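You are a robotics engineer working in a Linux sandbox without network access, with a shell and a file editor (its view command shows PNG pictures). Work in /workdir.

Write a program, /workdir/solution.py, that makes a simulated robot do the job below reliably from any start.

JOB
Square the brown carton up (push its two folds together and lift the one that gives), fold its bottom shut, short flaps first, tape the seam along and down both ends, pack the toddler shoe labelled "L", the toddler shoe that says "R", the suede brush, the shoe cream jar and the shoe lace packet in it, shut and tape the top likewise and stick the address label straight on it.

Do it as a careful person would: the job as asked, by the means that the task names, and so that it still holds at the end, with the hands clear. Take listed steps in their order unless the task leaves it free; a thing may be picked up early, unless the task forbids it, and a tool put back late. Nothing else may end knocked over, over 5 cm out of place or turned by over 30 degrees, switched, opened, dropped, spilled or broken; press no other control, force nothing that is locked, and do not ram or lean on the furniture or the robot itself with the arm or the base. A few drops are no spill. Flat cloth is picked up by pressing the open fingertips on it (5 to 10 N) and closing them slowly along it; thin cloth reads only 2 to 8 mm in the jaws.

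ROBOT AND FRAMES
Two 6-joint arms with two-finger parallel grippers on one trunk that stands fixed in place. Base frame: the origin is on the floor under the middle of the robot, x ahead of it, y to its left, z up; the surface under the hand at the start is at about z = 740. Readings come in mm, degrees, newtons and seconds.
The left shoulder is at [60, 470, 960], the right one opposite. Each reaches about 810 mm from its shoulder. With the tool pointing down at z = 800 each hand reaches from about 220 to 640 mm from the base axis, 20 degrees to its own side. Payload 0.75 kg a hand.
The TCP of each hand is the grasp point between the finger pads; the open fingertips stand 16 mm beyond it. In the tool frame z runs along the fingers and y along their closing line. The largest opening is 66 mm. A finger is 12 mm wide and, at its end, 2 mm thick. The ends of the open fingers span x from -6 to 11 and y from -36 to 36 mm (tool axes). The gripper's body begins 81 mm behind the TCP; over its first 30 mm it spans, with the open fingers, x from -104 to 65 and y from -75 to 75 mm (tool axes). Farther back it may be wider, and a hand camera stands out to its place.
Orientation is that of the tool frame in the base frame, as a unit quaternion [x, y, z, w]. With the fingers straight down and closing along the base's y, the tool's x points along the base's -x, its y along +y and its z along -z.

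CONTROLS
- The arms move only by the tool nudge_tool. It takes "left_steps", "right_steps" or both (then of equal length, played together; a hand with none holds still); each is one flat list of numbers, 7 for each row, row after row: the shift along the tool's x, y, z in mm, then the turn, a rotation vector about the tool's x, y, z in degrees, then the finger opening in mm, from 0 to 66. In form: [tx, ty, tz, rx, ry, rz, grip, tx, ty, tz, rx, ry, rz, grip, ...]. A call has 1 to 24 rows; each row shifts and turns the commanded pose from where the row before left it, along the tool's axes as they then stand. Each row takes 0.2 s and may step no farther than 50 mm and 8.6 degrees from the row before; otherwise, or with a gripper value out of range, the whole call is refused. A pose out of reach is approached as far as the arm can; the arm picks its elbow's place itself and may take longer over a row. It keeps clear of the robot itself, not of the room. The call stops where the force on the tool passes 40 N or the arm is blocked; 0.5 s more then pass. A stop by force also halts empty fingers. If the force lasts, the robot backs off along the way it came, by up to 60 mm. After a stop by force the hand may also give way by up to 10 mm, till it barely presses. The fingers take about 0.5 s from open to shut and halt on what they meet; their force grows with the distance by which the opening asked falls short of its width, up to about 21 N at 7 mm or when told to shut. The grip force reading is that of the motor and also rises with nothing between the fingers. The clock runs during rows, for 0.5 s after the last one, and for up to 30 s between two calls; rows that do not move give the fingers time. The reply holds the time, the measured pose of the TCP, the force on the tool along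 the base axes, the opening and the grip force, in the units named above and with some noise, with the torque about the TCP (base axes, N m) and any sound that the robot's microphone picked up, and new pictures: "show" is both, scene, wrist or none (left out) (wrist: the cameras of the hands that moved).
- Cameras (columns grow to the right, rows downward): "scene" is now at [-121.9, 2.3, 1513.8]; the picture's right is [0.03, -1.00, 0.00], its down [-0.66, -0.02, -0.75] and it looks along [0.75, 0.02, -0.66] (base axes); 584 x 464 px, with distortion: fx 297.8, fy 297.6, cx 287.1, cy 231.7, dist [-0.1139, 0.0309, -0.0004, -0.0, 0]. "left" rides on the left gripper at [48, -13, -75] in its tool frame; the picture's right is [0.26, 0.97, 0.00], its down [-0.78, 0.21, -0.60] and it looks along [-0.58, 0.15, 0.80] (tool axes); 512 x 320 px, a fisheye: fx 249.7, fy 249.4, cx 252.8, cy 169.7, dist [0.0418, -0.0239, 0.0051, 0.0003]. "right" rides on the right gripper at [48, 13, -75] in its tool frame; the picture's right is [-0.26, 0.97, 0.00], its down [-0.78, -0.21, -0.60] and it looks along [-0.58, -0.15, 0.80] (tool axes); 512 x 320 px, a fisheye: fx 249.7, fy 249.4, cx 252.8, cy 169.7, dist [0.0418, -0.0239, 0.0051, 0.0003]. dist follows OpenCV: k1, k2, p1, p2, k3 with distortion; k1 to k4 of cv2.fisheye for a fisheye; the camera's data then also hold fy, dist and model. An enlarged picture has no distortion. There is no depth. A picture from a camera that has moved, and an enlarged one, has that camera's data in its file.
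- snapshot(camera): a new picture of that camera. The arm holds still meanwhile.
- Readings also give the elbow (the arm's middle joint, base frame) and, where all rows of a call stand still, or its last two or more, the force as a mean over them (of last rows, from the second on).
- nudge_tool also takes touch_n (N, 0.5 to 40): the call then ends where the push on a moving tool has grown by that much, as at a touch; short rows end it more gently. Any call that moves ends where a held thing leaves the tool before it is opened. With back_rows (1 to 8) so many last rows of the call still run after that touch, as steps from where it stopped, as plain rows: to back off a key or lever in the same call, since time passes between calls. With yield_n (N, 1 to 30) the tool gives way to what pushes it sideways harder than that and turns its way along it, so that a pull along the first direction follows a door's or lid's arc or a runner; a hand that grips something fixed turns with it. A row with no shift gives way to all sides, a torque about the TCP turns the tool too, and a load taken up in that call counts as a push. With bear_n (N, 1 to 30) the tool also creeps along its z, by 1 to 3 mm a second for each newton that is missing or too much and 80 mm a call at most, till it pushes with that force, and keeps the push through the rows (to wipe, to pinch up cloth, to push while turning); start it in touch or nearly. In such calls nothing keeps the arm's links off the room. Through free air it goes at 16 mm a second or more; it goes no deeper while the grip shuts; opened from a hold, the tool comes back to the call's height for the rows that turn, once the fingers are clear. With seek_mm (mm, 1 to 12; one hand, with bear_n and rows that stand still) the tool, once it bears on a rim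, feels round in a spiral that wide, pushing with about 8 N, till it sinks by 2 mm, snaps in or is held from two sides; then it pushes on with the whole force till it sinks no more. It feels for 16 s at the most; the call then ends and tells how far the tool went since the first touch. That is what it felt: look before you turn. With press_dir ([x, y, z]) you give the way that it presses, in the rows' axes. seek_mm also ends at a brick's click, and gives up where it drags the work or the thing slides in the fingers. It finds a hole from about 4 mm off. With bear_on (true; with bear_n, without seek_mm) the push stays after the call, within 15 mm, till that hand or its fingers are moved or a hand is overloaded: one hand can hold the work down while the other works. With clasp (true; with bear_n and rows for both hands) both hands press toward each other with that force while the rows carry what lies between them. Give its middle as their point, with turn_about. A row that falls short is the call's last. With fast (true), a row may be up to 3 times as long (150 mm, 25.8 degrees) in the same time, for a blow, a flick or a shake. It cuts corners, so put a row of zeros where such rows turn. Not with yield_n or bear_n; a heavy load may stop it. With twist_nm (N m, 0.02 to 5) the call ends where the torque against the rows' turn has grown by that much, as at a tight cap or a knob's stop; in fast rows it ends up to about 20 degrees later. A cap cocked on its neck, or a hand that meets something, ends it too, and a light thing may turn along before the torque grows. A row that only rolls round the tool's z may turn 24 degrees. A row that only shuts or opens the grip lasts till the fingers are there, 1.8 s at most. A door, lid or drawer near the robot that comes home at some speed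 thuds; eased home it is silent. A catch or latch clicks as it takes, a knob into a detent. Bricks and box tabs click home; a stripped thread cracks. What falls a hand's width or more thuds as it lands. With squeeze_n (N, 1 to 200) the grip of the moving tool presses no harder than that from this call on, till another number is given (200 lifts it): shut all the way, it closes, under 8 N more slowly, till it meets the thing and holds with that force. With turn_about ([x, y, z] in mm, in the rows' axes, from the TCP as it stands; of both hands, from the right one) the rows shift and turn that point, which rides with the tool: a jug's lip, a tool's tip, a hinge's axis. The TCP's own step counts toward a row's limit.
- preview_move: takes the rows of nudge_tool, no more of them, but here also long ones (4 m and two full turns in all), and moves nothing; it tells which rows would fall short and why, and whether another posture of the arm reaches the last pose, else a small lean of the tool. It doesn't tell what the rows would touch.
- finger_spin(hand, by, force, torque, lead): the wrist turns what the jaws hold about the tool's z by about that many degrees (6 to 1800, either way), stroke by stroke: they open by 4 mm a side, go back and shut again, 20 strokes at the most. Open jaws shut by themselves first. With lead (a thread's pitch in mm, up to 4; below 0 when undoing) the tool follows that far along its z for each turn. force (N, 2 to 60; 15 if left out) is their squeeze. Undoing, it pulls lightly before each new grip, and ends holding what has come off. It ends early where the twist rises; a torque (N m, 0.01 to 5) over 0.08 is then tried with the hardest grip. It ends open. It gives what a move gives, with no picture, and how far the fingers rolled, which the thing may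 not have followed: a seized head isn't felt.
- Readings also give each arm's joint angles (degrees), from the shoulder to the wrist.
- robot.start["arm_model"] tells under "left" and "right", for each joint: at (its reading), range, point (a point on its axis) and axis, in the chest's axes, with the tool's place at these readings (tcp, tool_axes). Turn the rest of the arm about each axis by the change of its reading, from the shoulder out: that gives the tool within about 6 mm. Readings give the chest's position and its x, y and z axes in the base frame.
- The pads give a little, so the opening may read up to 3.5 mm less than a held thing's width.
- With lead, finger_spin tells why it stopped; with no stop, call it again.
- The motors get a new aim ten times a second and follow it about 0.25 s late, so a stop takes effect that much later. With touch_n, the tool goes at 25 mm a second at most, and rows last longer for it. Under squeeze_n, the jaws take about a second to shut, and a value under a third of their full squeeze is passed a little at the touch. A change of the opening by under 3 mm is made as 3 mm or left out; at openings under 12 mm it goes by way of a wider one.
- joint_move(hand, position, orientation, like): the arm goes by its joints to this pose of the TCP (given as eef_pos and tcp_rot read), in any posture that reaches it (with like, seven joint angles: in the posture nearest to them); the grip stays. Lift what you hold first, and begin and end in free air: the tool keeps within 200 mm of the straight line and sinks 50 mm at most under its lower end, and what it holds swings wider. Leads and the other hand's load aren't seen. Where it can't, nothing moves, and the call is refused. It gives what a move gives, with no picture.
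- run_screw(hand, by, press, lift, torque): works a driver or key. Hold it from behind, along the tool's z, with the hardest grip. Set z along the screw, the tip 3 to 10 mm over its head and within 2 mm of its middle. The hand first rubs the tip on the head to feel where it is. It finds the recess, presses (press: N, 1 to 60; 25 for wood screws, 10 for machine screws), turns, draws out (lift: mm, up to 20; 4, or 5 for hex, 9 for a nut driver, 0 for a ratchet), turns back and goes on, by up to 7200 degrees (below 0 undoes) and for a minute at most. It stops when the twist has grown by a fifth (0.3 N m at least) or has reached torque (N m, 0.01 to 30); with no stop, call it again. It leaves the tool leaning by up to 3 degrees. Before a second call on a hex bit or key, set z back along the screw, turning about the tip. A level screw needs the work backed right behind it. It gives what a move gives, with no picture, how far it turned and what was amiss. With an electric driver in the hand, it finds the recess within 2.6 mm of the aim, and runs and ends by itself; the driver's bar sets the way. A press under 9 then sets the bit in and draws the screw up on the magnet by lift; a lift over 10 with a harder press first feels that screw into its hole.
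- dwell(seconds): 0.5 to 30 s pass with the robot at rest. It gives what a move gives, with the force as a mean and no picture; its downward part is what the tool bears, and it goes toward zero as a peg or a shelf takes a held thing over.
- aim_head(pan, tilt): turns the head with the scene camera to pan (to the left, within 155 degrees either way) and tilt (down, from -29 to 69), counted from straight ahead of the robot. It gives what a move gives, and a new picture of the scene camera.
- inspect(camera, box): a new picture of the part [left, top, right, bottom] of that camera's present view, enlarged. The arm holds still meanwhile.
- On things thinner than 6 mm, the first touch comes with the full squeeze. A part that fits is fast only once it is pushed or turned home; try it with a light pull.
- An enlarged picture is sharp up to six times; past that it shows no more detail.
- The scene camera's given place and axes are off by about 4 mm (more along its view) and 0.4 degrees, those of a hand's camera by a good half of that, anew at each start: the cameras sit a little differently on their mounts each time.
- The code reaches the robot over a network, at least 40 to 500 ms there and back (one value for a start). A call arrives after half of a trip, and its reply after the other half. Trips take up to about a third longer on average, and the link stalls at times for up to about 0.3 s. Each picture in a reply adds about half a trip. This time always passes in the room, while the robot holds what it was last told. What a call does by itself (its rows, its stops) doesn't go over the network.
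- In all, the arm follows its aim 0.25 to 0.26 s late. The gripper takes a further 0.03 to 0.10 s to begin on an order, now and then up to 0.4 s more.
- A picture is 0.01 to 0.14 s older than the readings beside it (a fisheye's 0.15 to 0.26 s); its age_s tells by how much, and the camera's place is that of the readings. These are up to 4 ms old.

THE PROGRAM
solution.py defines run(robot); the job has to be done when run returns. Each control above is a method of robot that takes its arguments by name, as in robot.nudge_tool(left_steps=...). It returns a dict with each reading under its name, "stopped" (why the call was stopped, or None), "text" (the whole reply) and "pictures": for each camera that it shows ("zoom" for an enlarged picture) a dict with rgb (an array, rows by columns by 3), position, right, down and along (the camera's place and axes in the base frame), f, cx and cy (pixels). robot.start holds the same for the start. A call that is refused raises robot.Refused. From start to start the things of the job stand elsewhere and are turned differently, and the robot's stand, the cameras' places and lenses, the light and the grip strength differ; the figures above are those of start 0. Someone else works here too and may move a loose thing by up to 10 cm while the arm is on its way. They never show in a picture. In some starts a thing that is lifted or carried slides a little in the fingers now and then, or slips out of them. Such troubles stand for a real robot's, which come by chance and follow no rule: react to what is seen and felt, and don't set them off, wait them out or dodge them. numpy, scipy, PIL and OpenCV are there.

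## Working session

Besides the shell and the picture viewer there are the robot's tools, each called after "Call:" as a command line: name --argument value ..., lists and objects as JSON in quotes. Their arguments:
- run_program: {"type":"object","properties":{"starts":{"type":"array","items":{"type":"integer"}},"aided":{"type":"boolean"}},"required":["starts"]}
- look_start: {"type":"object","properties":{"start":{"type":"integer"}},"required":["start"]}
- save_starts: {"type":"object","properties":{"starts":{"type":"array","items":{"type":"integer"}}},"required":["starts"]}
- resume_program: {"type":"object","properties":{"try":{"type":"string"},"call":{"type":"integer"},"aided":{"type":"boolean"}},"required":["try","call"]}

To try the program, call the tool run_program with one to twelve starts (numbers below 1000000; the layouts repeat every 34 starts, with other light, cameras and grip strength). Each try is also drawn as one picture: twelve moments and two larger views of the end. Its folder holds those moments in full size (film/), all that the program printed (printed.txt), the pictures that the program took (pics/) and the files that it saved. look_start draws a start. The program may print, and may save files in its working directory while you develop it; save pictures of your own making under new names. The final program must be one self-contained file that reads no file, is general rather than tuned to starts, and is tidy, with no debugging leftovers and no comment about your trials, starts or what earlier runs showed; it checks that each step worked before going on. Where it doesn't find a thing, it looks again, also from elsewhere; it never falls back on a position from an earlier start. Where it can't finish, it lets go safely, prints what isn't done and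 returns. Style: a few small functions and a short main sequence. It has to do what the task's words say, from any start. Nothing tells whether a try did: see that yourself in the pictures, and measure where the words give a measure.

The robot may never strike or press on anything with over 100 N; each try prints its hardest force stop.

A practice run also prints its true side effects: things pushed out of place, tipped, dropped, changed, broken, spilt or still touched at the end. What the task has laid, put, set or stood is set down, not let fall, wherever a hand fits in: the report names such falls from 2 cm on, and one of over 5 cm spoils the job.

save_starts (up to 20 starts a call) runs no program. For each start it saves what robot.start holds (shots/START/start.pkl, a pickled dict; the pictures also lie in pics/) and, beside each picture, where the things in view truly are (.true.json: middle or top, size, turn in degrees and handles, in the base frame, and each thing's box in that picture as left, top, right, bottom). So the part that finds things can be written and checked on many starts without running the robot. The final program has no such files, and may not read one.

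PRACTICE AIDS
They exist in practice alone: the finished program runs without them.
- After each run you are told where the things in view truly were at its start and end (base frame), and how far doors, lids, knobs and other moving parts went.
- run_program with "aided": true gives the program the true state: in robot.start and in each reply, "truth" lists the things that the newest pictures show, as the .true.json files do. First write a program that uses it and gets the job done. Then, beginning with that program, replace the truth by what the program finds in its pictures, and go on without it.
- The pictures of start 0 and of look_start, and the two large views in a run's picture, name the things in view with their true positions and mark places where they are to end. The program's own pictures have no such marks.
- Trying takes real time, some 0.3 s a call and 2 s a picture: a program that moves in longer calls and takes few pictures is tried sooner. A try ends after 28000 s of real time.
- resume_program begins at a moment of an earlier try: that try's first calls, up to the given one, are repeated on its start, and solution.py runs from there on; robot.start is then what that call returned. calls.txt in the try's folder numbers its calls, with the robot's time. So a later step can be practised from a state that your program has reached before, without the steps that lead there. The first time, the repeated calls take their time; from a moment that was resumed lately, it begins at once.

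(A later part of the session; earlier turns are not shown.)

```bash
cd /workdir; cat src/j_plan.py src/k_main.py; cat dev/u.py dev/hook.py
```

```text
# ---------------------------------------------------------------- where to work

def clear_of_things(rig, points):
    return distance(points, sum(rig.blocks.values(), [STAND]))


def ease(rig, hand, path, width=0, hold=pose(), cargo=(), least=0):
    """The least room that this way of the hand, or of the cargo it holds, has to joint limits (degrees) and to things (mm)."""
    points = np.vstack([at(hold, hand_points(width)), np.reshape(cargo, (-1, 3))])
    return min(room(SIDE[hand], [t @ hold for t in path]), clear_of_things(rig, np.vstack([at(t, points) for t in path])) - least)


def shutting_eases(rig, work):
    """The room for each of the tightest moves that shut and tape the carton where it stands."""
    yield clear_of_things(rig, corners(panels(work, flaps(), flaps(-8, -8, -8, -8)), 25)) - 12
    for keys in (NEAR_CORNER + NEAR_END + CUT, [OVER_FAR_END] + FAR_END + FAR_CORNER + [(0, 0, 12)]):
        yield ease(rig, 'right', [gun_at(work, *key) for key in keys], 22, on_gun(), GUN_POINTS, -4)
    for hand, side in SIDE.items():
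        yield ease(rig, hand, [on_short(work, side, a) for a in (30, 70, 124)])
        yield ease(rig, hand, [on_long_edge(work, side, a) for a in (0, 45, 90)])
    yield ease(rig, 'left', [wedge(work, 10, 60, 14), wedge(work, 0, -35)], 66)


def turning_eases(rig, high, low):
    for hand, side in SIDE.items():
        way = [raised(clasp(turned(high, low, a), side, a, 25 * (a % 180 == 0)), -20 * (a == 180)) for a in range(0, 181, 20)]
        yield ease(rig, hand, way, 66 * (side > 0))
    yield room(1, lowering(low, 'shoe', -36, -46, 0)) + 4
    yield from shutting_eases(rig, low)


def lying_eases(rig, flat, work):
    """The room for each of the moves that square the flat carton and stand it up at the place."""
    yield clear_of_things(rig, corners([flat_box(flat), box(flat, (-137, -124, 0), (137, 124, 177))], 25)) - 5
    yield ease(rig, 'left', [at_left_fold(flat, a, 7) for a in (0, 64, 90)], least=-6)
    yield ease(rig, 'right', [at_right_fold(flat, a, 9 * (a == 0)) for a in range(0, 89, 22)], 60, least=-2)
    for hand, side in SIDE.items():
        yield ease(rig, hand, lying_short(flat, side)[::3] + lying_short(flat, side)[-1:], least=-5)
    yield ease(rig, 'left', [on_tube(flat)])
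    yield ease(rig, 'left', before_flap(flat), 40)
    yield ease(rig, 'left', raising(flat, work), 0, PINCH, shell((-88, -123, -137), (88, 123, 0), 45))


def best_place(places, eases):
    """The place whose least ease, less its cost, is greatest; places are (cost, pose)."""
    best, top = None, -np.inf
    for cost, place in sorted(places, key=lambda p: p[0]):
        merit = 15 - cost
        for value in eases(place) if merit > top else ():
            merit = min(merit, value - cost)
            if merit <= top:
                break
        if merit > top:
            best, top = place, merit
    return best


def choose_work_place(rig, height, usual, eases):
    places = [(abs(x - usual[0]) / 15 + abs(y - usual[1]) / 30 + abs(yaw - 62) / 3, spot(x, y, yaw, height))
              for x, y, yaw in product(range(345, 416, 10), range(-55, 126, 15), range(46, 71, 4))]
    with rig.without('carton'):
        return best_place(places, eases)


def choose_flat_place(rig, flat, work):
    """Where to square the carton: where it lies if there is room enough."""
    places = [(0, flat)] + [(9 + abs(x - 400) / 40 + abs(dy) / 30 + abs(yaw - yaw_of(flat)) / 10, spot(x, flat[1, 3] + dy, yaw))
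                            for x, dy, yaw in product(range(370, 491, 15), range(-60, 41, 10), range(-10, 21, 5))]
    with rig.without('carton'):
        return best_place(places, lambda place: lying_eases(rig, place, work))


# ---------------------------------------------------------------- the steps of the job

def survey(rig):
    """Learns how far arms and cameras are off, and finds what is on the table."""
    rig.blocks['unseen'] = [box(pose(), (200, -700, 700), (900, 700, 815)), box(pose(), (620, -450, 700), (900, 450, 1040))]
    rig.park(*SIDE)
    rig.overview = View(rig.call('aim_head', pan=0, tilt=52)['pictures']['scene'])
    note_carton(rig, Flat(spot(420, 105, 0)).find(rig.overview, 225))
    note_carton(rig, Flat(survey_flat(rig, look_at_carton(rig).place)))
    unmoved(rig)
    rig.overview.hide(corners(rig.carton.boxes()))
    rig.leaflet = find_placard(rig.overview)
    rig.blocks['leaflet'] = [box(rig.leaflet @ turn(LEFT, 26), (0, -225, -60), (150, 225, 320))]
    for hand in SIDE:
        look_round(rig, hand)
    del rig.blocks['unseen']


def square_up(rig):
    """Draws the flat carton to where there is room for it, and opens it into a tube."""
    rig.work = choose_work_place(rig, ON_FLAPS, (375, -10), lambda work: shutting_eases(rig, work))
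    goal = choose_flat_place(rig, rig.carton.place, rig.work)
    if goal is not rig.carton.place:
        slide_flat(rig, rig.carton.place, goal)
        expect(gap(look_at_carton(rig).place, goal) < 25, 'the flat carton has not followed the fingers')
    lift_fold(rig, rig.carton.place, 20 + 4 * rig.fails)
    rig.holder = 'right'
    note_carton(rig, Carton(rig.carton.place, LYING, flaps(), flaps()))


def true_up(rig):
    """The hand that holds the tube down leans it till its walls stand square."""
    for _ in range(3):
        if abs(look_at_carton(rig, 40).shear) < 1.3:
            break
        lean = -170 * sin(rig.carton.shear) * rig.carton.place[:3, 1]
        rig.move(speed=25, rest=2, **{rig.holder: shifted(rig.arms[rig.holder].aim, lean)})
    return rig.carton.place


def start_near_short(rig):
    fold_lying(rig, true_up(rig), 'left')
    confirm_flaps(rig, flaps(near=50), 'the short flap has sprung open')


def start_far_short(rig):
    if rig.holder == 'right':
        take_over(rig, rig.carton.place)
        rig.holder = 'left'
    flat = true_up(rig)
    fold_lying(rig, flat, 'right')
    confirm_flaps(rig, flaps(near=50, far=50), 'the short flap has sprung open')
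    rig.move(left=[on_tube(flat, 50), shifted(on_tube(flat, 70), flat[:3, :3] @ (-80, 160, 0))])
    rig.holder = None


def stand_bottom_up(rig):
    stand_up(rig, look_at_carton(rig).place, rig.work)
    standing = Carton(raised(rig.work, -ON_FLAPS), move_by(z=ON_FLAPS), rig.carton.upper, flaps())
    confirm(rig, standing, 'the carton does not stand')


def in_reach(rig):
    """The carton's frame; if it has strayed from the work place, it is first carried back."""
    off = inv(rig.work) @ rig.carton.frame
    if size(off[:2, 3]) > 35 or abs(yaw_of(off)) > 9:
        carry(rig, moving(rig.carton.frame, rig.work))
        rig.carton.place = rig.work @ inv(rig.carton.attitude)
        look_at_carton(rig)
    return rig.carton.frame


def fold_shorts(rig):
    sink_shorts(rig, in_reach(rig), min(rig.carton.upper[1], 50))
    confirm_flaps(rig, flaps(near=68, far=75), 'the short flaps have sprung open')


def fold_first_long(rig):
    fold_right_long(rig, in_reach(rig))
    confirm_flaps(rig, flaps(48, 88, 0, 86), 'the long flap has sprung open')


def seal(rig):
    """Folds the last flap and tapes the seam while the left hand holds it shut."""
    fold_left_long(rig, in_reach(rig))
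    confirm_flaps(rig, SHUT, 'the long flaps are not down')
    rig.carton.upper, work = LOOSE, rig.carton.frame
    gun = take_gun(rig, work)
    with or_else(lambda: put_gun(rig, gun, work)):
        roll_tape(rig, work)
    put_gun(rig, gun, work)
    rig.park('right')
    confirm_flaps(rig, SHUT, 'the tape does not hold the flaps')
    expect(not (tape_on(rig) < 0.1).any(), 'a part of the seam is without tape')


def turn_over(rig):
    high = in_reach(rig)
    low = choose_work_place(rig, UPRIGHT, high[:2, 3], lambda work: turning_eases(rig, high, work))
    carry(rig, turning(high, low))
    confirm(rig, Carton(raised(low, -UPRIGHT), move_by(z=UPRIGHT), flaps(), SHUT), 'the carton has not turned over')
    rig.work = low
    rig.park('right')


def choose_thing(rig):
    """The next thing to pack and how to take it; one that lies too far off is drawn in first."""
    for _ in range(6):
        rig.park('left')
        look_round(rig, 'left')
        plans = {name: plan_grasp(rig, name) for name in WANTED['left'] if name not in rig.packed}
        name = max(plans, key=lambda name: min(plans[name][0], 4))
        if plans[name][0] >= 0:
            return name, *plans[name][1:]
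        draw_in(rig, min(plans, key=lambda name: size(rig.places[name][:3, 3] - shoulder(1))))
    raise Trouble('none of the things can be taken')


def pack_one(rig):
    name, place, lean = choose_thing(rig)
    look_at_carton(rig)
    kind, work = kind_of(name), in_reach(rig)
    hand = pick(rig, name, place, lean)
    with or_else(lambda: holds(rig.left.width, kind) and set_down(rig, kind, [raised(hand, h) for h in (90, 25, 0)])):
        rig.move(left=raised(hand, 70))
        set_down(rig, kind, lowering(work, kind, *slot(kind, list(map(kind_of, rig.packed))), lean))
    rig.packed.append(name)


def stick_label(rig):
    rig.park('left')
    label = raised(look_at(rig, 'right', 'label'), LABEL_HIGH)
    goal, az = plan_label(rig, label, look_at_carton(rig).frame)
    take_label(rig, label, goal, az)
    lay_label(rig, goal, az)
    rig.park(*SIDE)
    view, (x, y, z) = rig.zoom(goal[:3, 3], 150), goal[:3, 3]
    view.pose = spot(x, y, 0, LABEL_HIGH) @ inv(goal) @ view.pose
    sure, label = find(view, 'label', (x - 60, x + 60, y - 60, y + 60))[0]
    expect(sure > SURE['label'] and abs(yaw_of(label)) < 8, 'the label is not straight on the lid')


def gun_back_home(rig):
    astray = lambda gun: gap(gun, rig.gun_home) > 25 or size(twist(gun, rig.gun_home)) > 15
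    gun = look_at_gun(rig)
    if astray(gun):
        expect(not astray(shift_gun(rig, gun, rig.gun_home)), 'the tape gun has not followed the hand')


def withdraw(rig):
    """Lets go and takes the hands clear, but for one that holds the carton."""
    for hand, arm in rig.arms.items():
        if hand != rig.holder:
            arm.burden, arm.cargo = np.zeros(4), np.zeros((0, 3))
            with suppress(Trouble):
                if arm.grip == 0 and arm.width > 1:
                    rig.jaws(hand, min(arm.width + 20, 66))
                if arm.tcp[2, 3] < 1020:
                    rig.move(speed=90, **{hand: back(arm.aim, 45)})
                    rig.move(**{hand: raised(arm.aim, 80)})
            with suppress(Trouble):
                rig.park(hand)


def attempt(rig, what, step):
    """Tries a step up to four times, each time from a fresh look; says whether it has worked."""
    for rig.fails in range(4):
        try:
            if rig.fails and step is not survey:
                look_at_carton(rig)
            step(rig)
            return True
        except Trouble as trouble:
            print(f'Trouble while trying to {what}: {trouble}')
            withdraw(rig)
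    return False


def shutting(end):
    return [(f'fold the short flaps of the {end}', fold_shorts), (f'fold a long flap of the {end}', fold_first_long),
            (f'shut and tape the {end}', seal)]


JOB = [('look the table over', survey), ('square the carton up', square_up),
       ('start one short flap', start_near_short), ('start the other short flap', start_far_short),
       ('stand the carton bottom up', stand_bottom_up), *shutting('bottom'), ('turn the carton over', turn_over),
       *[(f'pack the {nth} thing', pack_one) for nth in ('first', 'second', 'third', 'fourth', 'fifth')],
       *shutting('top'), ('stick the label on', stick_label), ('put the tape gun back', gun_back_home)]


def run(robot):
    rig = Rig(robot)
    for n, (what, step) in enumerate(JOB):
        if not attempt(rig, what, step):
            print('Not done:', '; '.join(what for what, _ in JOB[n:]))
            break
    rig.holder = None
    withdraw(rig)
# ---- the real job, with marks and errors against the truth
NAMES = {'shoe': 'toddler shoe', 'brush': 'suede brush', 'jar': 'shoe cream jar', 'packet': 'shoe lace packet', 'gun': 'red tape gun', 'label': 'address label'}
def fp(t): return '(%d %d %d)' % (t[0, 3], t[1, 3], round(yaw_of(t)))
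def rig_state(g): return (g.head_mount, {h: (a.zero, a.shift, a.mount, a.joints, a.width) for h, a in g.arms.items()})
def caller(n=1): return [f.name for f in traceback.extract_stack()[:-1] if not f.name.startswith(('dev_', '<', 'run')) and f.name != 'attempt'][-n - 2:]
def dev_tagger(f):
    def dev_f(self, *a):
        v = f(self, *a); e = self.robot.trace[-1]
        e.update(tag=caller(0)[-1], rig=rig_state(self), carton=self.carton and (type(self.carton).__name__, dict(self.carton.__dict__)), places=dict(self.places), step=STEP[0], tcp={h: a.tcp for h, a in self.arms.items()})
        return v
    return dev_f
Rig.zoom, Rig.snap = dev_tagger(Rig.zoom), dev_tagger(Rig.snap)
STEP = ['']
def peek(g, hand, tag):
    if tag in PEEKS:
        g.snap(hand); g.robot.trace[-1].update(tag=tag, guess=g.carton.frame)
    if tag == 'gun used': log('   heard', g.heard, 'w', g.right.width)
def fresh(): return G.robot.reply.get('truth') or []
def dev_find(f):
    def dev_g(self, view, reach):
        was = self.place; f(self, view, reach); T = {t['name'][13:]: t for t in fresh() if t['name'].startswith('brown carton')}; err = ''
        if '' in T:
            t = T['']; P = spot(*t['centre'][:2], yaw_of(self.place) + wrap(t['yaw'] + 90 - yaw_of(self.place), 180))
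            P = P @ move_by(86.7) if type(self) is Carton and self.attitude[2, 2] > .5 else P
            d = inv(P @ move_by(y=85 * sin(getattr(self, 'shear', 0)))) @ self.place; err = np.r_[d[:2, 3], yaw_of(d)]
        odd = self.agreement < (.6 if type(self) is Carton else .5) or len(err) and max(abs(err) / (6, 6, 2)) > 1 or gap(was, self.place) > 12
        log('  !f' if odd else '   f', caller(0)[-2:], 'a %.2f' % self.agreement, fp(self.place), 'moved %d' % gap(was, self.place), 'err', err, *((self.upper.astype(int), 'sh %.1f' % self.shear) if type(self) is Carton else ()))
        return self
    return dev_g
Carton.find, Flat.find = dev_find(Carton.find), dev_find(Flat.find)
def dev_note(f):
    def dev_g(rig, name, place=None):
        was = rig.places.get(name); f(rig, name, place); k = kind_of(name)
        ts = [spot(*t['centre'][:2], t['yaw'] + 90 * (k == 'label')) for t in fresh() if t['name'] == NAMES[k]]
        if place is not None:
            d = inv(min(ts, key=lambda t: gap(t, place))) @ place if ts else None
            err = '' if d is None else np.r_[d[:2, 3], wrap(yaw_of(d), 180) * (k != 'jar')]
            odd = len(err) and max(abs(err) / (7, 7, 6)) > 1 or was is not None and gap(was, place) > 15
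            log('  !n' if odd else '   n', caller(0)[-1:], name, fp(place), 'moved %d' % gap(was, place) if was is not None else 'new', 'err', err)
    return dev_g
note = dev_note(note)
def dev_logged(f):
    def dev_g(rig, *a):
        log('   >', f.__name__, *[fp(x) if isinstance(x, np.ndarray) else x for x in a if not isinstance(x, list)]); return f(rig, *a)
    return dev_g
draw_in, slide_flat, shift_gun, pick, carry = map(dev_logged, (draw_in, slide_flat, shift_gun, pick, carry))
def dev_roll(rig, work, keys, *a, f=roll, **k):
    rig.heard = ''; f(rig, work, keys, *a, **k); HEARD.append(rig.heard.replace('rip', 'r').replace('snap', 'S').replace(', ', '') + ('(%.0f)' % rig.right.width) * (rig.right.width > 22.9))
def dev_hold(rig, f=check_hold):
    gun = f(rig); d = on_gun() @ inv(rig.hold); HEARD.append('[%d %d %d %d]' % (*(at(d, (-45, -15, 0)) + (45, 15, 0))[::2], *rotvec(d[:3, :3])[1:])); return gun
def dev_let(rig, f=let_gun_go): f(rig); log('   ~', ' | '.join(HEARD)); HEARD.clear()
def dev_tape(rig, f=tape_on): t = f(rig); log('   ~ tints', *(100 * t).round()); return t
HEARD = []
roll, check_hold, let_gun_go, tape_on = dev_roll, dev_hold, dev_let, dev_tape
def print(*a): log('  !!', *a)
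MARKS = 'survey square near far stand shorts1 long1 tape1 flip pack1 pack2 pack3 pack4 pack5 shorts2 long2 tape2 label home'.split()
def dev_main(g):
    for n in range(MARKS.index(FROM) + 1 if FROM else 0, MARKS.index(UNTIL) + 1):
        STEP[0] = MARKS[n]
        if not attempt(g, *JOB[n]): log('GAVE UP', MARKS[n]); break
        if MARKS[n] in ('square', 'far', 'stand', 'tape1', 'flip', 'tape2'): flaps_log(MARKS[n])
        if MARKS[n] == 'pack5': log('   in box', [(t['name'][-5:], *at(inv(g.carton.frame), t['centre']).round().astype(int).tolist(), t['tilt']) for t in g.call('aim_head', pan=0, tilt=52).get('truth', []) if t['name'] in list(NAMES.values())[:4]])
        mark(MARKS[n])
    if UNTIL == 'home' or MARKS[n] != UNTIL: g.holder = None; withdraw(g)
PEEKS = ('before gun', 'gun grasped', 'gun lifted', 'gun used', 'far wall', 'label held')


# ================================================================ DEV HOOK
import pickle, time, traceback, sys
np.set_printoptions(precision=1, suppress=True, linewidth=220)
T0 = time.time()
SHOW = False


def log(*a):
    with open('log.txt', 'a') as f:
        f.write(' '.join(map(str, a)) + '\n')


class Spy:
    def __init__(s, robot, calls):
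        s.robot, s.start, s.Refused, s.calls, s.trace, s.last, s.seen = robot, robot.start, robot.Refused, calls, [], robot.start, robot.start.get('truth', [])

    def __getattr__(s, name):
        def f(**kw):
            if SHOW and name == 'nudge_tool' and 'show' not in kw: kw['show'] = 'scene'
            try:
                r = getattr(s.robot, name)(**kw)
            except s.Refused as e:
                log('   REFUSED', name, e); raise
            s.calls += 1; s.reply = r
            if 'left_eef_pos' in r: s.last = r
            if r.get('truth'): s.seen = r['truth']
            fr = [x.name for x in traceback.extract_stack()[:-1] if x.name not in ('call', '<module>', 'run', 'dev_run', '<lambda>')][-4:]
            s.trace.append(dict(n=s.calls, name=name, at=fr, kw=kw if name == 'inspect' or name == 'snapshot' else None, aim={h: a.aim for h, a in G.arms.items()}, q={h: a.q for h, a in G.arms.items()},
                                r={k: v for k, v in r.items() if k not in ('pictures',)}, pics={c: {k: v for k, v in p.items() if k != 'rgb'} for c, p in (r.get('pictures') or {}).items()}))
            if r.get('stopped'): log(f'   #{s.calls} STOP', fr, r['stopped'][:150])
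            return r
        return f


def truth(word, exact=False):
    return [t for t in G.robot.seen if (word == t['name'] if exact else word in t['name'])]


def say(hand, tag=''):
    a = G.arms[hand]; t = a.tcp
    log(f'  #{G.robot.calls} {tag} {hand[0]}', np.round(t[:3, 3]).astype(int), 'off', t[:3, 3] - a.aim[:3, 3], 'dq', a.joints - a.q, 'w', a.width, 'q', np.round(a.joints).astype(int))


def flaps_log(tag=''):
    def one(t):
        n = t['name'][13:].replace(' flap', '').replace('back', 'K').replace('front', 'F').replace('left', 'L').replace('right', 'R').replace(' bottom', 'b').replace(' top', 't').replace(' wall', 'w')
        return f"{n}={t['now']:.0f}" if 'now' in t else f"{n}{[int(x) for x in t.get('centre', t.get('top'))]} y{t['yaw']:.0f} t{t.get('tilt')}"
    log('     T', tag, ' '.join(sorted(one(t) for t in truth('carton') if not (abs(t.get('now', 9)) < 1 and 'top' in t['name']))))


STATES = {}


def mark(name):
    G.call('dwell', seconds=0.5) if 'left_eef_pos' not in getattr(G.robot, 'reply', G.robot.start) else 0
    def plain(o):
        if type(o).__name__ in CLASSES: return ('__obj__', type(o).__name__, plain(o.__dict__))
        if isinstance(o, dict): return {k: plain(v) for k, v in o.items() if k not in ('robot', 'left', 'right') or isinstance(v, Arm) and 'blocks' not in o}
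        if isinstance(o, list): return [plain(v) for v in o]
        if isinstance(o, np.ndarray) and o.size > 20000: return ('__zeros__', o.shape)
        return o
    STATES[name] = (G.robot.calls, pickle.dumps(plain(G.__dict__)))
    pickle.dump(STATES, open('states.pkl', 'wb'))
    log('==', name, 'call', G.robot.calls, 't', G.robot.last['time_s'], 'real %d cpu %d' % (time.time() - T0, time.process_time()))


CLASSES = ('Arm', 'View', 'Carton', 'Flat')


def revive(o):
    if isinstance(o, tuple) and o and isinstance(o[0], str) and o[0] == '__obj__':
        x = object.__new__(globals()[o[1]]); x.__dict__.update(revive(o[2])); return x
    if isinstance(o, tuple) and o and isinstance(o[0], str) and o[0] == '__zeros__': return np.zeros(o[1], np.uint8)
    return {k: revive(v) for k, v in o.items()} if isinstance(o, dict) else o


real_run = globals().get('run')


def run(robot):
    global G
    G = Rig(Spy(robot, STATE[0] if STATE else 0))
    if STATE:
        G.__dict__.update(revive(pickle.loads(STATE[1]))); G.left, G.right = G.arms.values()
    try:
        dev_main(G)
    except Exception as e:
        log('FAIL', repr(e), [(f.name, f.lineno) for f in traceback.extract_tb(e.__traceback__)][1:])
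    finally:
        try: mark('end')
        finally: pickle.dump(G.robot.trace, open('trace.pkl', 'wb'))
```

```bash
cd /workdir; cat tools/l.sh tools/tv.py tools/sh.py tools/mk.py tools/ed.py tools/ds.py tools/dry4.py; sh tools/l.sh 082 2>&1 | cut -c1-220 | head -150
```

```text
#!/bin/bash
# l.sh run [pattern]: the odd lines of a run's logs
W=250 /workdir/tools/lg.sh "$@" | grep -v -E "^   [fn] |^     T |^== (survey|square|near|far|shorts|long|end)|!f \['(_run_code|survey)'|!f \[.*'confirm'\] a 0.[0-3]" | sed -e "s/\['//g; s/'\]//g; s/', '/:/g" -e 's/  */ /g' -e 's/Trouble while trying to //' -e 's/ call / /'
"""tv.py run start from to: calls with each moved hand's offset from its aim (calibrated-free), joint deviation and the truth"""
exec(open('/workdir/tools/u.py').read())
d=rdir(int(sys.argv[1]),sys.argv[2]); T=trace(d); a,b=map(int,sys.argv[3:5]); last=None
def fl(tr):
    o=[]
    for t in tr:
        if 'carton' in t['name'] and 'inside' not in t['name']:
            n=t['name'][13:].replace(' flap','').replace('back','K').replace('front','F').replace('left','L').replace('right','R').replace(' bottom','b').replace(' top','t').replace(' wall','w')
            if 'now' not in t: o.append('%s y%.0f t%s'%([int(x) for x in t['centre']],t['yaw'],t['tilt']))
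            elif abs(t['now'])>=1 and n not in('Kw','Rw'): o.append('%s=%.0f'%(n,t['now']))
    return ' '.join(sorted(o))
for e in T:
    if a<=e['n']<=b:
        s='%d %s %s'%(e['n'],e['name'][:5],'/'.join(x for x in e['at'] if x not in('move','dev_main') and not x.startswith('st_'))[-22:]); r=e['r']
        for h,side in SIDE.items():
            if h+'_eef_pos' in r and (last is None or e['n']==a or size(e['q'][h]-last['q'][h])>1e-6 or r['stopped']):
                q=np.delete(r[h+'_joint angles'],2); off=(arm_frames(side,q)[-1]-arm_frames(side,e['q'][h])[-1])[:3,3]
                s+=' |%s %s off %s F %s q3 %d q5 %d'%(h[0],e['aim'][h][:3,3].astype(int),off.round().astype(int),np.round(r[h+'_contact_force']).astype(int),q[2],q[4])
        print(s.replace('[ ','[').replace('  ',' ').replace('  ',' '),fl(r.get('truth',[])) if e['pics'] else '',r.get('heard') or '',(r.get('stopped') or '')[:90])
    last=e
"""sh.py run start n1 n2 ...: tiles the pictures of those calls (or all with a tag)"""
exec(open('/workdir/tools/u.py').read())
d=rdir(int(sys.argv[1]),sys.argv[2]); want=sys.argv[3:]; I=[]
for e,c,f in shots(d):
    if str(e['n']) in want or e.get('tag') in want:
        im=np.array(Image.open(f).convert('RGB')); k=min(1,520/im.shape[1]); im=cv2.resize(im,None,fx=k,fy=k,interpolation=cv2.INTER_AREA)
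        I.append(text(im,f"{e['n']} {e.get('tag')}"))
save(tile(I,min(3,len(I)))); print(len(I))
"""mk.py exp.py [run[_start] mark]: build solution.py from src/ + dev/hook.py + experiment; mk.py final: src/ alone"""
import sys,pickle,glob,os
src=''.join(open(p).read() for p in sorted(glob.glob('/workdir/src/*.py')))
if sys.argv[1]!='final':
    st=None; name=None
    if len(sys.argv)>2:
        r=sys.argv[2].split('_'); d=glob.glob('/workdir/runs/%03d_%s'%(int(r[0]),'start'+r[1] if len(r)>1 else '*'))[0]
        name=sys.argv[3]; st=pickle.load(open(d+'/states.pkl','rb'))[name]; print(os.path.basename(d),'call',st[0])
    src+=open('/workdir/dev/hook.py').read()+'\n'+''.join(open('/workdir/dev/'+p).read() for p in sys.argv[1].split(','))+'\nFROM = %r\nSTATE = %r\n'%(name,st)
compile(src,'s','exec')
open('/workdir/solution.py','w').write(src)
def sub(p,a,b,n=1):
    s=open(p).read(); assert a in s,(p,a); open(p,'w').write(s.replace(a,b) if n==0 else s.replace(a,b,n))
def between(p,a,b,new):
    s=open(p).read(); i=s.index(a); j=s.index(b,i) if b else len(s); open(p,'w').write(s[:i]+new+s[j:])
"""tagged zooms with their truth"""
exec(open('/workdir/tools/u.py').read())
def view_of(e,cam,f):
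    v=load(f); hm,arms=e['rig']
    if cam in SIDE:
        a=object.__new__(Arm); a.side=SIDE[cam]; a.zero,a.shift,a.mount,j,w=arms[cam]
        v.pose=a.error(j)@v.pose@a.mount; hide_fingers(v,a.side,w); return v
    v.pose=v.pose@hm
    for h,(z,s,m,j,w) in arms.items():
        for frame,half in arm_boxes(SIDE[h],j+z,w): v.hide(at(frame,shell(-half-4,half+4,999)))
    return v
def tagged(runs,tags):
    for r in runs:
        for d in rdirs(r):
            if not os.path.exists(d+'/trace.pkl'): continue
            for e,c,f in shots(d):
                if e.get('tag') in tags and 'rig' in e: yield os.path.basename(d).replace('start',''),e,view_of(e,c,f)
def carton_truth(e):
    T={t['name'][13:]:t for t in e['r'].get('truth',[]) if t['name'].startswith('brown carton')}
    return T
EXPECT={'held':(flaps(),flaps()),'left short':(flaps(near=50),flaps()),'held2':(flaps(near=50),flaps()),'both shorts':(flaps(near=50,far=50),flaps()),'stood':(flaps(near=50,far=50),flaps()),
 'sunk':(flaps(near=68,far=75),None),'right long':(flaps(48,88,0,86),None),'shut':(SHUT,None),'taped':(SHUT,None),'flipped':(flaps(),SHUT),'packing':(flaps(),SHUT),'packed':(flaps(),SHUT),'labelled':(SHUT,SHUT)}
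def true_state(e):
    """(level place, attitude, shear, upper, lower) or None"""
    T=carton_truth(e); g=e['guess']; tag=e['tag']
    if '' not in T: return None
    a=(T.get('left wall') or T.get('right wall') or {}).get('now') or 180-T.get('back wall',{}).get('now',92.3)
    now=lambda n:T.get(n+' flap',{}).get('now',np.nan); t=T['']
    if tag in ('held','left short','held2','both shorts'):
        return spot(*t['centre'][:2],t['yaw']+90),LYING,a-90,flaps(now('front bottom'),now('left bottom'),now('back bottom'),now('right bottom')),flaps()
    h=g[2,3]-TABLE; yaw=yaw_of(g)+wrap(t['yaw']+90-yaw_of(g),180); W=spot(*t['centre'][:2],yaw)@move_by(86.7)
    if h>100: return W,move_by(z=h),a-90,flaps(now('front bottom'),now('left bottom'),now('back bottom'),now('right bottom')),flaps()
    return W,move_by(z=h),90-a,flaps(now('front top'),now('right top'),now('back top'),now('left top')),SHUT
"""dry4.py starts: kinematic dry run of src/ with ideal perception; reports reach, clearance and time"""
exec(open('/workdir/tools/dry2.py').read().split("if __name__")[0])
exec(open('/workdir/tools/w.py').read().split("def fake_rig")[0].split('\n',1)[1])
import traceback
SRC=''.join(open(p).read() for p in sorted(glob.glob('/workdir/src/*.py'))).replace('if apart() > flat_span','if 0 and flat_span')
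for st in map(int,sys.argv[1:] or range(34)):
    ns={}; exec(compile(SRC,'sol','exec'),ns); t0=time.time()
    F,Gn,A,I=layout(st); fake=Fake(pickle.load(open(f'/workdir/shots/{st}/start.pkl','rb')),[])
    true={{'shoe2':'other shoe'}.get(k,k):p for k,p in I.items()}; true.update(gun=Gn,label=A); worst={}; L=[]; R=[]
    ns['WANTED']={h:[n for n in v if n in true] for h,v in ns['WANTED'].items()}
    ns['JOB']=[j for j in ns['JOB'] if 'fifth' not in j[0] or len(true)==7]
    def look_round(g,hand):
        R[:]=[g]
        for n in ns['WANTED'][hand]:
            if n not in g.packed: ns['note'](g,n,true[n])
    def look_closely(g,hand,n): ns['note'](g,n,true[n]); return true[n]
    def found(self,v,reach):
        self.agreement,self.shear=1,0
        if type(self).__name__=='Flat': self.place=true.get('flat',F)
        return self
    def rake(g,n,r=ns['draw_in'],bp=ns['best_place']):
        def spy(ps,es): W[:]=[bp(ps,es)]; W.append(min(es(W[0]))); return W[0]
        W=[]; ns['best_place']=spy
        try: r(g,n)
        finally: ns['best_place']=bp; L.append('%s %s:%d'%(n,'pinch' if W[0][0] else 'rake',W[1]))
        true[n]=shifted(true[n],(W[0][2]-W[0][1])[:3,3]*(1,1,0)*(1 if W[0][0] else .8))
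    def shift_gun(g,a,b,r=ns['shift_gun']): true['gun']=raised(b,-29); L.append('shift'); return r(g,a,b)
    def slide_flat(g,a,b,r=ns['slide_flat']): r(g,a,b); true['flat']=b; L.append('slide')
    def plan_label(g,l,w,r=ns['plan_label'],bp=ns['best_place']):
        def spy(ps,es): b=bp(ps,es); L.append('label %s az%d %s'%(at(inv(w),b[0][:3,3])[:2],b[1],[int(e) for e in es(b)])); return b
        ns['best_place']=spy
        try: return r(g,l,w)
        finally: ns['best_place']=bp
    ns['plan_label']=plan_label
    def expect(h,o):
        if 'fingers' not in o and 'label' not in o and not h: raise ns['Trouble'](o)
    ns['Carton'].find=ns['Flat'].find=found
    ns.update(shift_gun=shift_gun,slide_flat=slide_flat,look_round=look_round,look_closely=look_closely,survey_flat=lambda g,f:F,find_placard=lambda v:spot(min(790,max(620,F[0,3]+300)),F[1,3]-85,0),peek=lambda *a:0,
              expect=expect,draw_in=rake,print=lambda *a:L.append('\n   '+' '.join(a)[-50:]+str([(f.name,f.lineno) for f in traceback.extract_tb(sys.exc_info()[2])][1:4])),find=lambda *a:[(1,pose())],check_tape=lambda g:0,check_label=lambda *a:0,gun_hold=lambda *a:ns['on_gun']())
    def each():
        fr=[f.name for f in traceback.extract_stack() if f.filename=='sol']; where=[n for n in fr if n not in ('run','attempt','move','call','f','settle','jaws','roll','snap')][-1:]
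        for h,side in SIDE.items():
            q=np.delete(fake.r[h+'_joint angles'],2); w=fake.r[h+'_gripper_width']; P=at(fake.T[h],hand_points(float(round(w)))); o='left' if side<0 else 'right'
            m={'q3':q[2]-37,'lim':joint_room(q)-3,'stand':distance(P,[STAND])-3,'arm':distance(P,arm_boxes(-side,np.delete(fake.r[o+'_joint angles'],2),fake.r[o+'_gripper_width'])[2:])+(10 if 'fold_right_long' in where else -3)}
            for k,v in m.items():
                key=(*where,h[0],k)
                if v<worst.get(key,0): worst[key]=v
    fake.each=each
    ns['run'](fake)
    print(st,*['%s:%d'%('/'.join(k),v) for k,v in worst.items()],'t%d cpu%d'%(fake.r['time_s'],time.time()-t0),*[l[:190] for l in dict.fromkeys(L)],flush=True)
/workdir/tools/lg.sh: line 3: printf: 082: invalid octal number
ls: cannot access '/workdir/runs/000_start*': No such file or directory
```

```bash
cd /workdir; cat tools/lg.sh; tools/l.sh 82 2>&1 | cut -c1-200 | head -170
```

```text
#!/bin/bash
# lg.sh run [from-pattern]: the logs of a run
for d in $(ls -d /workdir/runs/$(printf %03d $1)_start* | sort -V); do echo "-- $(basename $d)"; if [ -n "$2" ]; then sed -n "/$2/,\$p" $d/log.txt; else cat $d/log.txt; fi | sed -e 's/ inside\[[^]]*\] y[-0-9]* tNone//' -e 's/[A-Z][bt]=-\?[01] //g' -e 's/Kw=[0-9]* //' -e 's/ (the readings are.*measured one.//' -e 's/ (the readings are.*//' -e 's/ real .*//' | cut -c1-${W:-230}; done
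-- 082_start0
 !f confirm_flaps:confirm a 0.85 (482 91 -16) moved 21 err [-0.9 -0.6 -0.3] [0 0 0 0] sh 0.2
 !f confirm_flaps:confirm a 0.92 (482 91 -16) moved 22 err [-0.7 -0.7 -0.3] [ 0 50 0 0] sh 0.2
== stand 94 t 190.6
 !f sink_shorts:unmoved a 0.47 (359 -9 65) moved 16 err [-9.4 17.1 2.9] [ 0 50 0 50] sh -6.1
 !f confirm_flaps:confirm a 0.58 (364 -12 61) moved 9 err [-1.8 3.8 0.9] [ 0 68 0 75] sh -2.9
 > shift_gun (504 -298 17) (512 -255 1)
 ~ 
 !n shift_gun gun (512 -255 1) moved 43 err [ 0.1 -2.6 0.2]
 #160 STOP seal:take_gun:lift_gun:move stopped in row 8 (right hand): the held thing left the tool; the commanded pose is now the measured one
 !! shut and tape the bottom: stopped in row 8 (right hand): the held thing left the tool; the commanded pose is now the measured one
 !f confirm_flaps:confirm a 0.56 (371 17 57) moved 4 err [-2.5 6. -0. ] [47 85 47 85] sh -3.9
 #206 STOP __exit__:or_else:put_gun:move stopped in row 3 (right hand): the force on the tool passed its limit at 40 N
 !! shut and tape the bottom: a place is out of reach of the right arm
 !! shut and tape the bottom: the carton is not to be seen as it should be
 !! shut and tape the bottom: the carton is not to be seen as it should be
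GAVE UP tape1
-- 082_start6
 > slide_flat (393 38 -15) (385 18 0)
 !f square_up:look_at_carton a 0.82 (386 23 -1) moved 16 err [-1.2 4.4 0.5]
== stand 96 t 167.4
 !f confirm_flaps:confirm a 0.58 (363 -11 57) moved 5 err [ 2.5 5.1 -0.2] [ 0 68 0 75] sh -3.5
 > shift_gun (439 -356 17) (455 -293 -7)
 ~ 
 !n shift_gun gun (455 -293 -7) moved 65 err [-3.6 1. 1.4]
 ~ [2 -1 -1 1] | | r(25) | | [5 0 -3 2] | | rrr | rrr | | [4 0 -4 0] | | r | | S | [5 0 -4 0]
 !f confirm_flaps:confirm a 0.59 (373 -16 59) moved 10 err [2.4 5.7 0.2] [47 85 47 85] sh -3.1
 ~ tints 74.0 66.0 77.0 75.0 76.0 74.0 72.0 71.0 71.0 70.0 68.0 66.0 61.0 59.0 58.0 73.0 79.0
== tape1 192 t 364.1
 > carry
 !f turn_over:confirm a 0.60 (379 -10 64) moved 7 err [2.1 3.6 0.3] [90 90 90 90] sh 2.1
== flip 210 t 401.6
 > pick shoe (511 267 9) 0
== pack1 229 t 431.1
 > pick other shoe (336 235 -9) 0
 !! pack the second thing: the other shoe is not where it was
 > pick other shoe (360 323 11) 0
== pack2 256 t 468.0
 > pick jar (409 386 -5) 0
== pack3 277 t 497.2
 > draw_in brush
 #290 STOP dev_g:draw_in:settle:move stopped in row 2 (left hand): the force on the tool passed its limit at 43 N
 !! pack the fourth thing: stopped in row 2 (left hand): the force on the tool passed its limit at 43 N
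 > draw_in brush
 #309 STOP dev_g:draw_in:settle:move stopped in row 2 (left hand): the force on the tool passed its limit at 45 N
 !! pack the fourth thing: stopped in row 2 (left hand): the force on the tool passed its limit at 45 N
 > draw_in brush
 #326 STOP dev_g:draw_in:go:swing stopped (left hand): the arm was blocked (hand on something outside); the commanded pose is now the measured one
 !! pack the fourth thing: stopped (left hand): the arm was blocked (hand on something outside); the commanded pose is now the measured one
 > draw_in brush
 #344 STOP choose_thing:dev_g:draw_in:move stopped in row 1 (left hand): the arm was blocked (hand on something outside); the commanded pose is now the measured one
 !! pack the fourth thing: stopped in row 1 (left hand): the arm was blocked (hand on something outside); the commanded pose is now the measured one
GAVE UP pack4
-- 082_start12
 !! square the carton up: the folds do not give
== stand 109 t 202.2
 ~ [6 -1 1 1] | | r(26) | | [11 0 2 2] | | rrr | rrr | | [10 2 2 0] | | r(23) | (23) | S | [13 1 8 0]
 ~ tints 73.0 72.0 71.0 69.0 66.0 63.0 62.0 62.0 58.0 56.0 54.0 51.0 50.0 49.0 41.0 97.0 88.0
== tape1 198 t 398.4
 > carry
== flip 216 t 436.0
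 > pick shoe (374 384 -3) -5
== pack1 243 t 477.8
 > pick other shoe (675 398 -67) 5
== pack2 267 t 515.2
 > pick brush (507 268 -32) 0
== pack3 294 t 555.5
 > pick packet (609 264 -89) 10
== pack4 318 t 592.6
 > pick jar (562 455 -13) 0
 in box [(' shoe', 35, -52, -23, 0), (' shoe', -30, -44, -23, 0), ('brush', -59, 67, -31, 0), ('m jar', -3, 50, -26, 0), ('acket', 54, 72, -34, 0)]
== pack5 345 t 632.1
 ~ [0 -1 0 1] | | r(26) | | [5 0 1 1] | | rrr | rrr | | [4 2 1 0] | | r(24) | (24) | S | [6 2 6 0]
 ~ tints 84.0 83.0 74.0 70.0 69.0 68.0 66.0 63.0 60.0 58.0 58.0 58.0 50.0 42.0 39.0 101.0 -3.0
 !! shut and tape the top: a part of the seam is without tape
 ~ [0 -1 0 1] | | r(26) | | [6 0 1 2] | | rrr | rrr | | [4 2 0 0] | | r(24) | (24) | S | [7 3 7 0]
 ~ tints 85.0 82.0 73.0 71.0 69.0 69.0 65.0 64.0 61.0 58.0 58.0 58.0 50.0 44.0 40.0 100.0 95.0
== tape2 499 t 981.9
 !! stick the label on: the label is not straight on the lid
 !! stick the label on: the label is not where it was
 !n take_stock gun (423 -315 6) moved 38 err [-37.6 1.9 1.2]
 !n take_stock gun (459 -312 4) moved 36 err [-1.6 1.9 -0.8]
 !! stick the label on: not to be found: label
 !n take_stock gun (422 -315 6) moved 39 err [-38. 2. 1.4]
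 !n take_stock gun (459 -312 4) moved 36 err [-1.3 1.7 -0.8]
 !! stick the label on: not to be found: label
GAVE UP label
-- 082_start17
 !f confirm_flaps:confirm a 0.88 (514 186 7) moved 20 err [-0.3 0.9 0.2] [ 0 50 0 0] sh -3.4
 !f confirm_flaps:confirm a 0.90 (513 186 7) moved 20 err [-0.7 0.6 0.2] [ 0 50 0 50] sh -3.3
== stand 94 t 165.5
 !f confirm_flaps:confirm a 0.62 (362 -20 64) moved 16 err [-0.1 3.3 0.2] [ 0 68 0 75] sh -2.9
 !f confirm_flaps:confirm a 0.77 (363 -20 64) moved 16 err [0. 2.3 0.1] [ 0 88 48 86] sh -2.6
 !n look_closely gun (586 -208 -2) moved 21 err [-0.8 3.2 0.5]
 > shift_gun (586 -208 -2) (506 -206 -2)
 ~ 
 !n shift_gun gun (506 -206 -2) moved 80 err [ 0.3 -0.6 0.5]
 ~ [0 0 0 0] | | r(25) | | [5 1 0 1] | | rrr | rrr | | [4 2 0 0] | | r(24) | (24) | S | [7 3 6 0]
 !f confirm_flaps:confirm a 0.56 (369 -14 66) moved 3 err [ 0.3 1.3 -0.5] [47 85 47 85] sh -2.4
 ~ tints 65.0 58.0 52.0 46.0 36.0 25.0 14.0 3.0 -5.0 -13.0 -19.0 -24.0 -27.0 -28.0 -27.0 42.0 42.0
 !! shut and tape the bottom: a part of the seam is without tape
 ~ [1 -1 0 1] | | r(26) | | [6 -1 -2 0] | | rrr | rrrr | | [5 0 -2 0] | | r(24) | (24) | S | [7 1 3 0]
 !f confirm_flaps:confirm a 0.55 (371 -14 67) moved 4 err [0.4 0.9 0.2] [47 85 47 85] sh -2.1
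 ~ tints 64.0 59.0 52.0 45.0 35.0 24.0 12.0 2.0 -6.0 -13.0 -19.0 -24.0 -27.0 -28.0 -27.0 44.0 44.0
 !! shut and tape the bottom: a part of the seam is without tape
 !f confirm_flaps:confirm a 0.74 (367 -15 68) moved 2 err [0. 6.3 0.8] [90 90 90 90] sh -3.4
 !f confirm_flaps:confirm a 0.74 (367 -15 68) moved 2 err [0. 6.3 0.8] [90 90 90 90] sh -3.4
 ~ [0 -1 0 1] | | r(26) | | [5 -1 -3 0] | | rrr | rrrr | | [4 0 -2 0] | | r(24) | (24) | S | [7 0 2 0]
 !f confirm_flaps:confirm a 0.57 (370 -16 68) moved 2 err [ 0.1 1.7 -0.1] [47 85 47 85] sh -2.6
 ~ tints 65.0 58.0 49.0 43.0 33.0 22.0 10.0 -0.0 -7.0 -14.0 -20.0 -24.0 -27.0 -28.0 -27.0 44.0 44.0
 !! shut and tape the bottom: a part of the seam is without tape
 ~ [0 0 0 1] | | r(26) | | [4 1 0 1] | | rrr | rrr | | [4 1 -1 0] | | r(23) | (23) | S | [7 2 7 0]
 !f confirm_flaps:confirm a 0.54 (372 -15 69) moved 6 err [ 0.3 0.5 -0. ] [47 85 47 85] sh -2.1
 ~ tints 64.0 59.0 49.0 42.0 32.0 21.0 10.0 -0.0 -6.0 -14.0 -19.0 -24.0 -27.0 -28.0 -27.0 44.0 44.0
 !! shut and tape the bottom: a part of the seam is without tape
GAVE UP tape1
```

```bash
cd /workdir; python3 tools/tv.py 82 0 140 206 | cut -c1-190; python3 tools/sh.py 82 0 look_closely check_hold
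```

```text
140 nudge pt/seal/fold_left_long |l [324 4 922] off [0 -5 16] F [-4 6 10] q3 97 q5 -59 |r [367 -231 1036] off [0 -1 -1] F [8 3 1] q3 112 q5 62   
141 inspe aps/confirm/dev_f/zoom Fb=90 Kb=90 Lb=90 Lw=88 Rb=90 [325, -82, 876] y-29 t90  
142 joint t_gun/look_at/go/swing |r [516 -344 926] off [0 0 0] F [-8 -2 0] q3 99 q5 47   
143 nudge ook_closely/dev_f/snap Fb=90 Kb=90 Lb=90 Lw=88 Rb=90 [325, -82, 876] y-29 t90  
144 joint gun/grasp_gun/go/swing |r [456 -329 857] off [0 1 0] F [1 1 3] q3 104 q5 52   
145 nudge _g/shift_gun/grasp_gun |r [459 -328 819] off [1 1 1] F [2 1 3] q3 104 q5 46   
146 nudge t_gun/grasp_gun/settle   
147 nudge _g/shift_gun/grasp_gun |r [464 -326 768] off [-4 -1 -3] F [-8 -2 3] q3 105 q5 39   
148 nudge t_gun/grasp_gun/settle   
149 nudge ift_gun/grasp_gun/jaws   
150 nudge ke_gun/dev_g/shift_gun |r [465 -271 768] off [2 1 1] F [2 1 0] q3 97 q5 43   
151 nudge ev_let/let_gun_go/jaws   
152 nudge gun/dev_let/let_gun_go |r [456 -271 867] off [-1 0 -2] F [0 0 -5] q3 97 q5 56   
153 joint t_gun/look_at/go/swing |r [532 -302 926] off [1 0 0] F [0 1 -5] q3 91 q5 49   
154 nudge ook_closely/dev_f/snap Fb=90 Kb=90 Lb=90 Lw=88 Rb=90 [325, -83, 876] y-29 t90  
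155 joint gun/grasp_gun/go/swing |r [414 -269 841] off [0 1 1] F [7 5 -4] q3 127 q5 23   
156 nudge eal/take_gun/grasp_gun |r [436 -268 810] off [-1 2 1] F [-5 -3 3] q3 124 q5 21   
157 nudge e_gun/grasp_gun/settle   
158 nudge eal/take_gun/grasp_gun |r [466 -267 768] off [1 0 -1] F [-6 -3 4] q3 118 q5 18   
159 nudge ake_gun/grasp_gun/jaws   
160 nudge seal/take_gun/lift_gun |l [324 4 922] off [1 -6 15] F [0 0 2] q3 97 q5 -58 |r [473 -267 917] off [ 1 3 -86] F [-2 -2 0] q3 104 q5 38   stopped in row 8 (right hand): the held thing
161 nudge exit__/or_else/put_gun |l [325 -1 937] off [0 0 2] F [0 0 3] q3 97 q5 -59 |r [474 -267 1030] off [-1 -1 6] F [1 0 -4] q3 83 q5 71   
162 nudge exit__/or_else/put_gun |r [473 -267 942] off [41 150 188] F [0 -2 1] q3 61 q5 64   
163 nudge exit__/or_else/put_gun   
164 nudge /check_hold/dev_f/snap Fb=88 Kb=88 Lb=90 Lw=88 Rb=90 [325, -83, 876] y-29 t90  
165 nudge attempt/withdraw |l [339 38 953] off [0 -2 15] F [7 -7 -2] q3 100 q5 -63   
166 nudge attempt/withdraw |l [339 38 1033] off [0 1 11] F [0 0 -5] q3 95 q5 -65   
167 joint withdraw/park/go/swing |l [562 356 1162] off [0 1 -1] F [9 -4 0] q3 105 q5 9   
168 joint withdraw/park/go/swing |l [297 490 1075] off [-1 0 1] F [8 0 3] q3 115 q5 84   
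169 nudge attempt/withdraw |r [490 -266 984] off [-1 -1 8] F [-16 -6 -5] q3 42 q5 115   
170 joint attempt/withdraw/swing |r [488 -267 992] off [0 1 0] F [-3 -2 -2] q3 42 q5 115   
171 joint withdraw/park/go/swing |r [297 -490 1075] off [-1 0 2] F [6 0 6] q3 115 q5 85   
172 inspe k_at_carton/dev_f/zoom Lw=88 [326, -50, 876] y-34 t90  
173 joint old_left_long/go/swing |l [421 195 1072] off [-1 1 -2] F [-10 2 0] q3 87 q5 98   
174 joint old_left_long/go/swing |r [380 -58 1031] off [0 -2 -2] F [-5 -6 -2] q3 92 q5 45   
175 inspe ong/unmoved/dev_f/zoom Fb=53 Kb=53 Lb=89 Lw=88 Rb=89 [326, -50, 876] y-34 t90  
176 nudge pt/seal/fold_left_long |l [384 114 1036] off [1 -1 -1] F [1 0 4] q3 93 q5 86 |r [380 -58 1001] off [1 0 -1] F [1 1 4] q3 96 q5 41   
177 nudge pt/seal/fold_left_long |r [394 -37 933] off [2 3 12] F [2 2 12] q3 95 q5 34   
178 nudge pt/seal/fold_left_long |l [335 41 922] off [8 10 38] F [-1 3 4] q3 97 q5 72   
179 nudge pt/seal/fold_left_long   
180 nudge pt/seal/fold_left_long |r [367 -199 1036] off [-1 1 -1] F [7 4 0] q3 112 q5 54   
181 inspe aps/confirm/dev_f/zoom Fb=90 Kb=90 Lb=90 Lw=88 Rb=90 [326, -53, 876] y-33 t90  
182 joint t_gun/look_at/go/swing |r [533 -297 926] off [0 0 0] F [-9 -3 0] q3 91 q5 49   
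183 nudge ook_closely/dev_f/snap Fb=90 Kb=90 Lb=90 Lw=88 Rb=90 [326, -53, 876] y-33 t90  
184 joint gun/grasp_gun/go/swing |r [413 -267 841] off [1 1 0] F [6 5 -4] q3 127 q5 23   
185 nudge eal/take_gun/grasp_gun |r [435 -266 810] off [0 0 0] F [-6 -4 4] q3 125 q5 20   
186 nudge eal/take_gun/grasp_gun |r [464 -265 768] off [0 1 1] F [-6 -3 4] q3 119 q5 18   
187 nudge e_gun/grasp_gun/settle   
188 nudge ake_gun/grasp_gun/jaws   
189 nudge seal/take_gun/lift_gun |r [472 -264 917] off [0 -1 -3] F [-13 -5 -5] q3 61 q5 99   
190 nudge seal/take_gun/lift_gun |r [526 -80 1156] off [1 0 2] F [-1 -2 -8] q3 59 q5 50   
191 nudge /check_hold/dev_f/snap Fb=90 Kb=90 Lb=90 Lw=88 Rb=90 [326, -53, 876] y-33 t90  
192 nudge oll_tape/dev_roll/roll |r [548 -92 1080] off [3 -1 -1] F [1 1 0] q3 68 q5 45   
193 nudge seal/roll_tape/settle   
194 nudge seal/roll_tape/settle   
195 nudge oll_tape/dev_roll/roll |r [532 -76 1104] off [8 -9 1] F [-10 -9 -9] q3 61 q5 54  rip 
196 nudge oll_tape/dev_roll/roll |r [502 -65 1146] off [1 0 -1] F [12 9 0] q3 66 q5 44   
197 nudge /check_hold/dev_f/snap Fb=90 Kb=90 Lb=90 Lw=88 Rb=90 [325, -53, 876] y-33 t90  
198 nudge oll_tape/dev_roll/roll |r [459 -37 1148] off [1 1 -1] F [11 10 0] q3 72 q5 38   
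199 nudge oll_tape/dev_roll/roll |r [381 15 1115] off [1 -4 20] F [6 7 4] q3 75 q5 38  rip, rip, rip 
200 nudge attempt/seal/roll_tape |l [417 70 964] off [-3 0 -1] F [-8 5 0] q3 76 q5 78   
201 nudge attempt/seal/roll_tape |l [417 70 925] off [1 -3 13] F [3 -2 12] q3 77 q5 76   
202 nudge oll_tape/dev_roll/roll |r [276 82 1115] off [4 -1 19] F [ 0 -12 -1] q3 67 q5 47  rip, rip, rip 
203 nudge oll_tape/dev_roll/roll |r [141 165 1091] off [-1 1 0] F [ 3 -20 -9] q3 35 q5 73  rip 
204 nudge /check_hold/dev_f/snap Fb=90 Kb=90 Lb=90 Lw=88 Rb=90 [328, -49, 876] y-33 t90  
205 nudge exit__/or_else/put_gun |r [141 165 1125] off [-1 1 3] F [ 2 -11 -7] q3 17 q5 79   
206 nudge exit__/or_else/put_gun |l [417 70 925] off [2 -3 14] F [0 0 1] q3 77 q5 76 |r [468 -267 945] off [-317 444 135] F [ 2 -14 -9] q3 31 q5 74  rip stopped in row 3 (right hand): the fo
7
```

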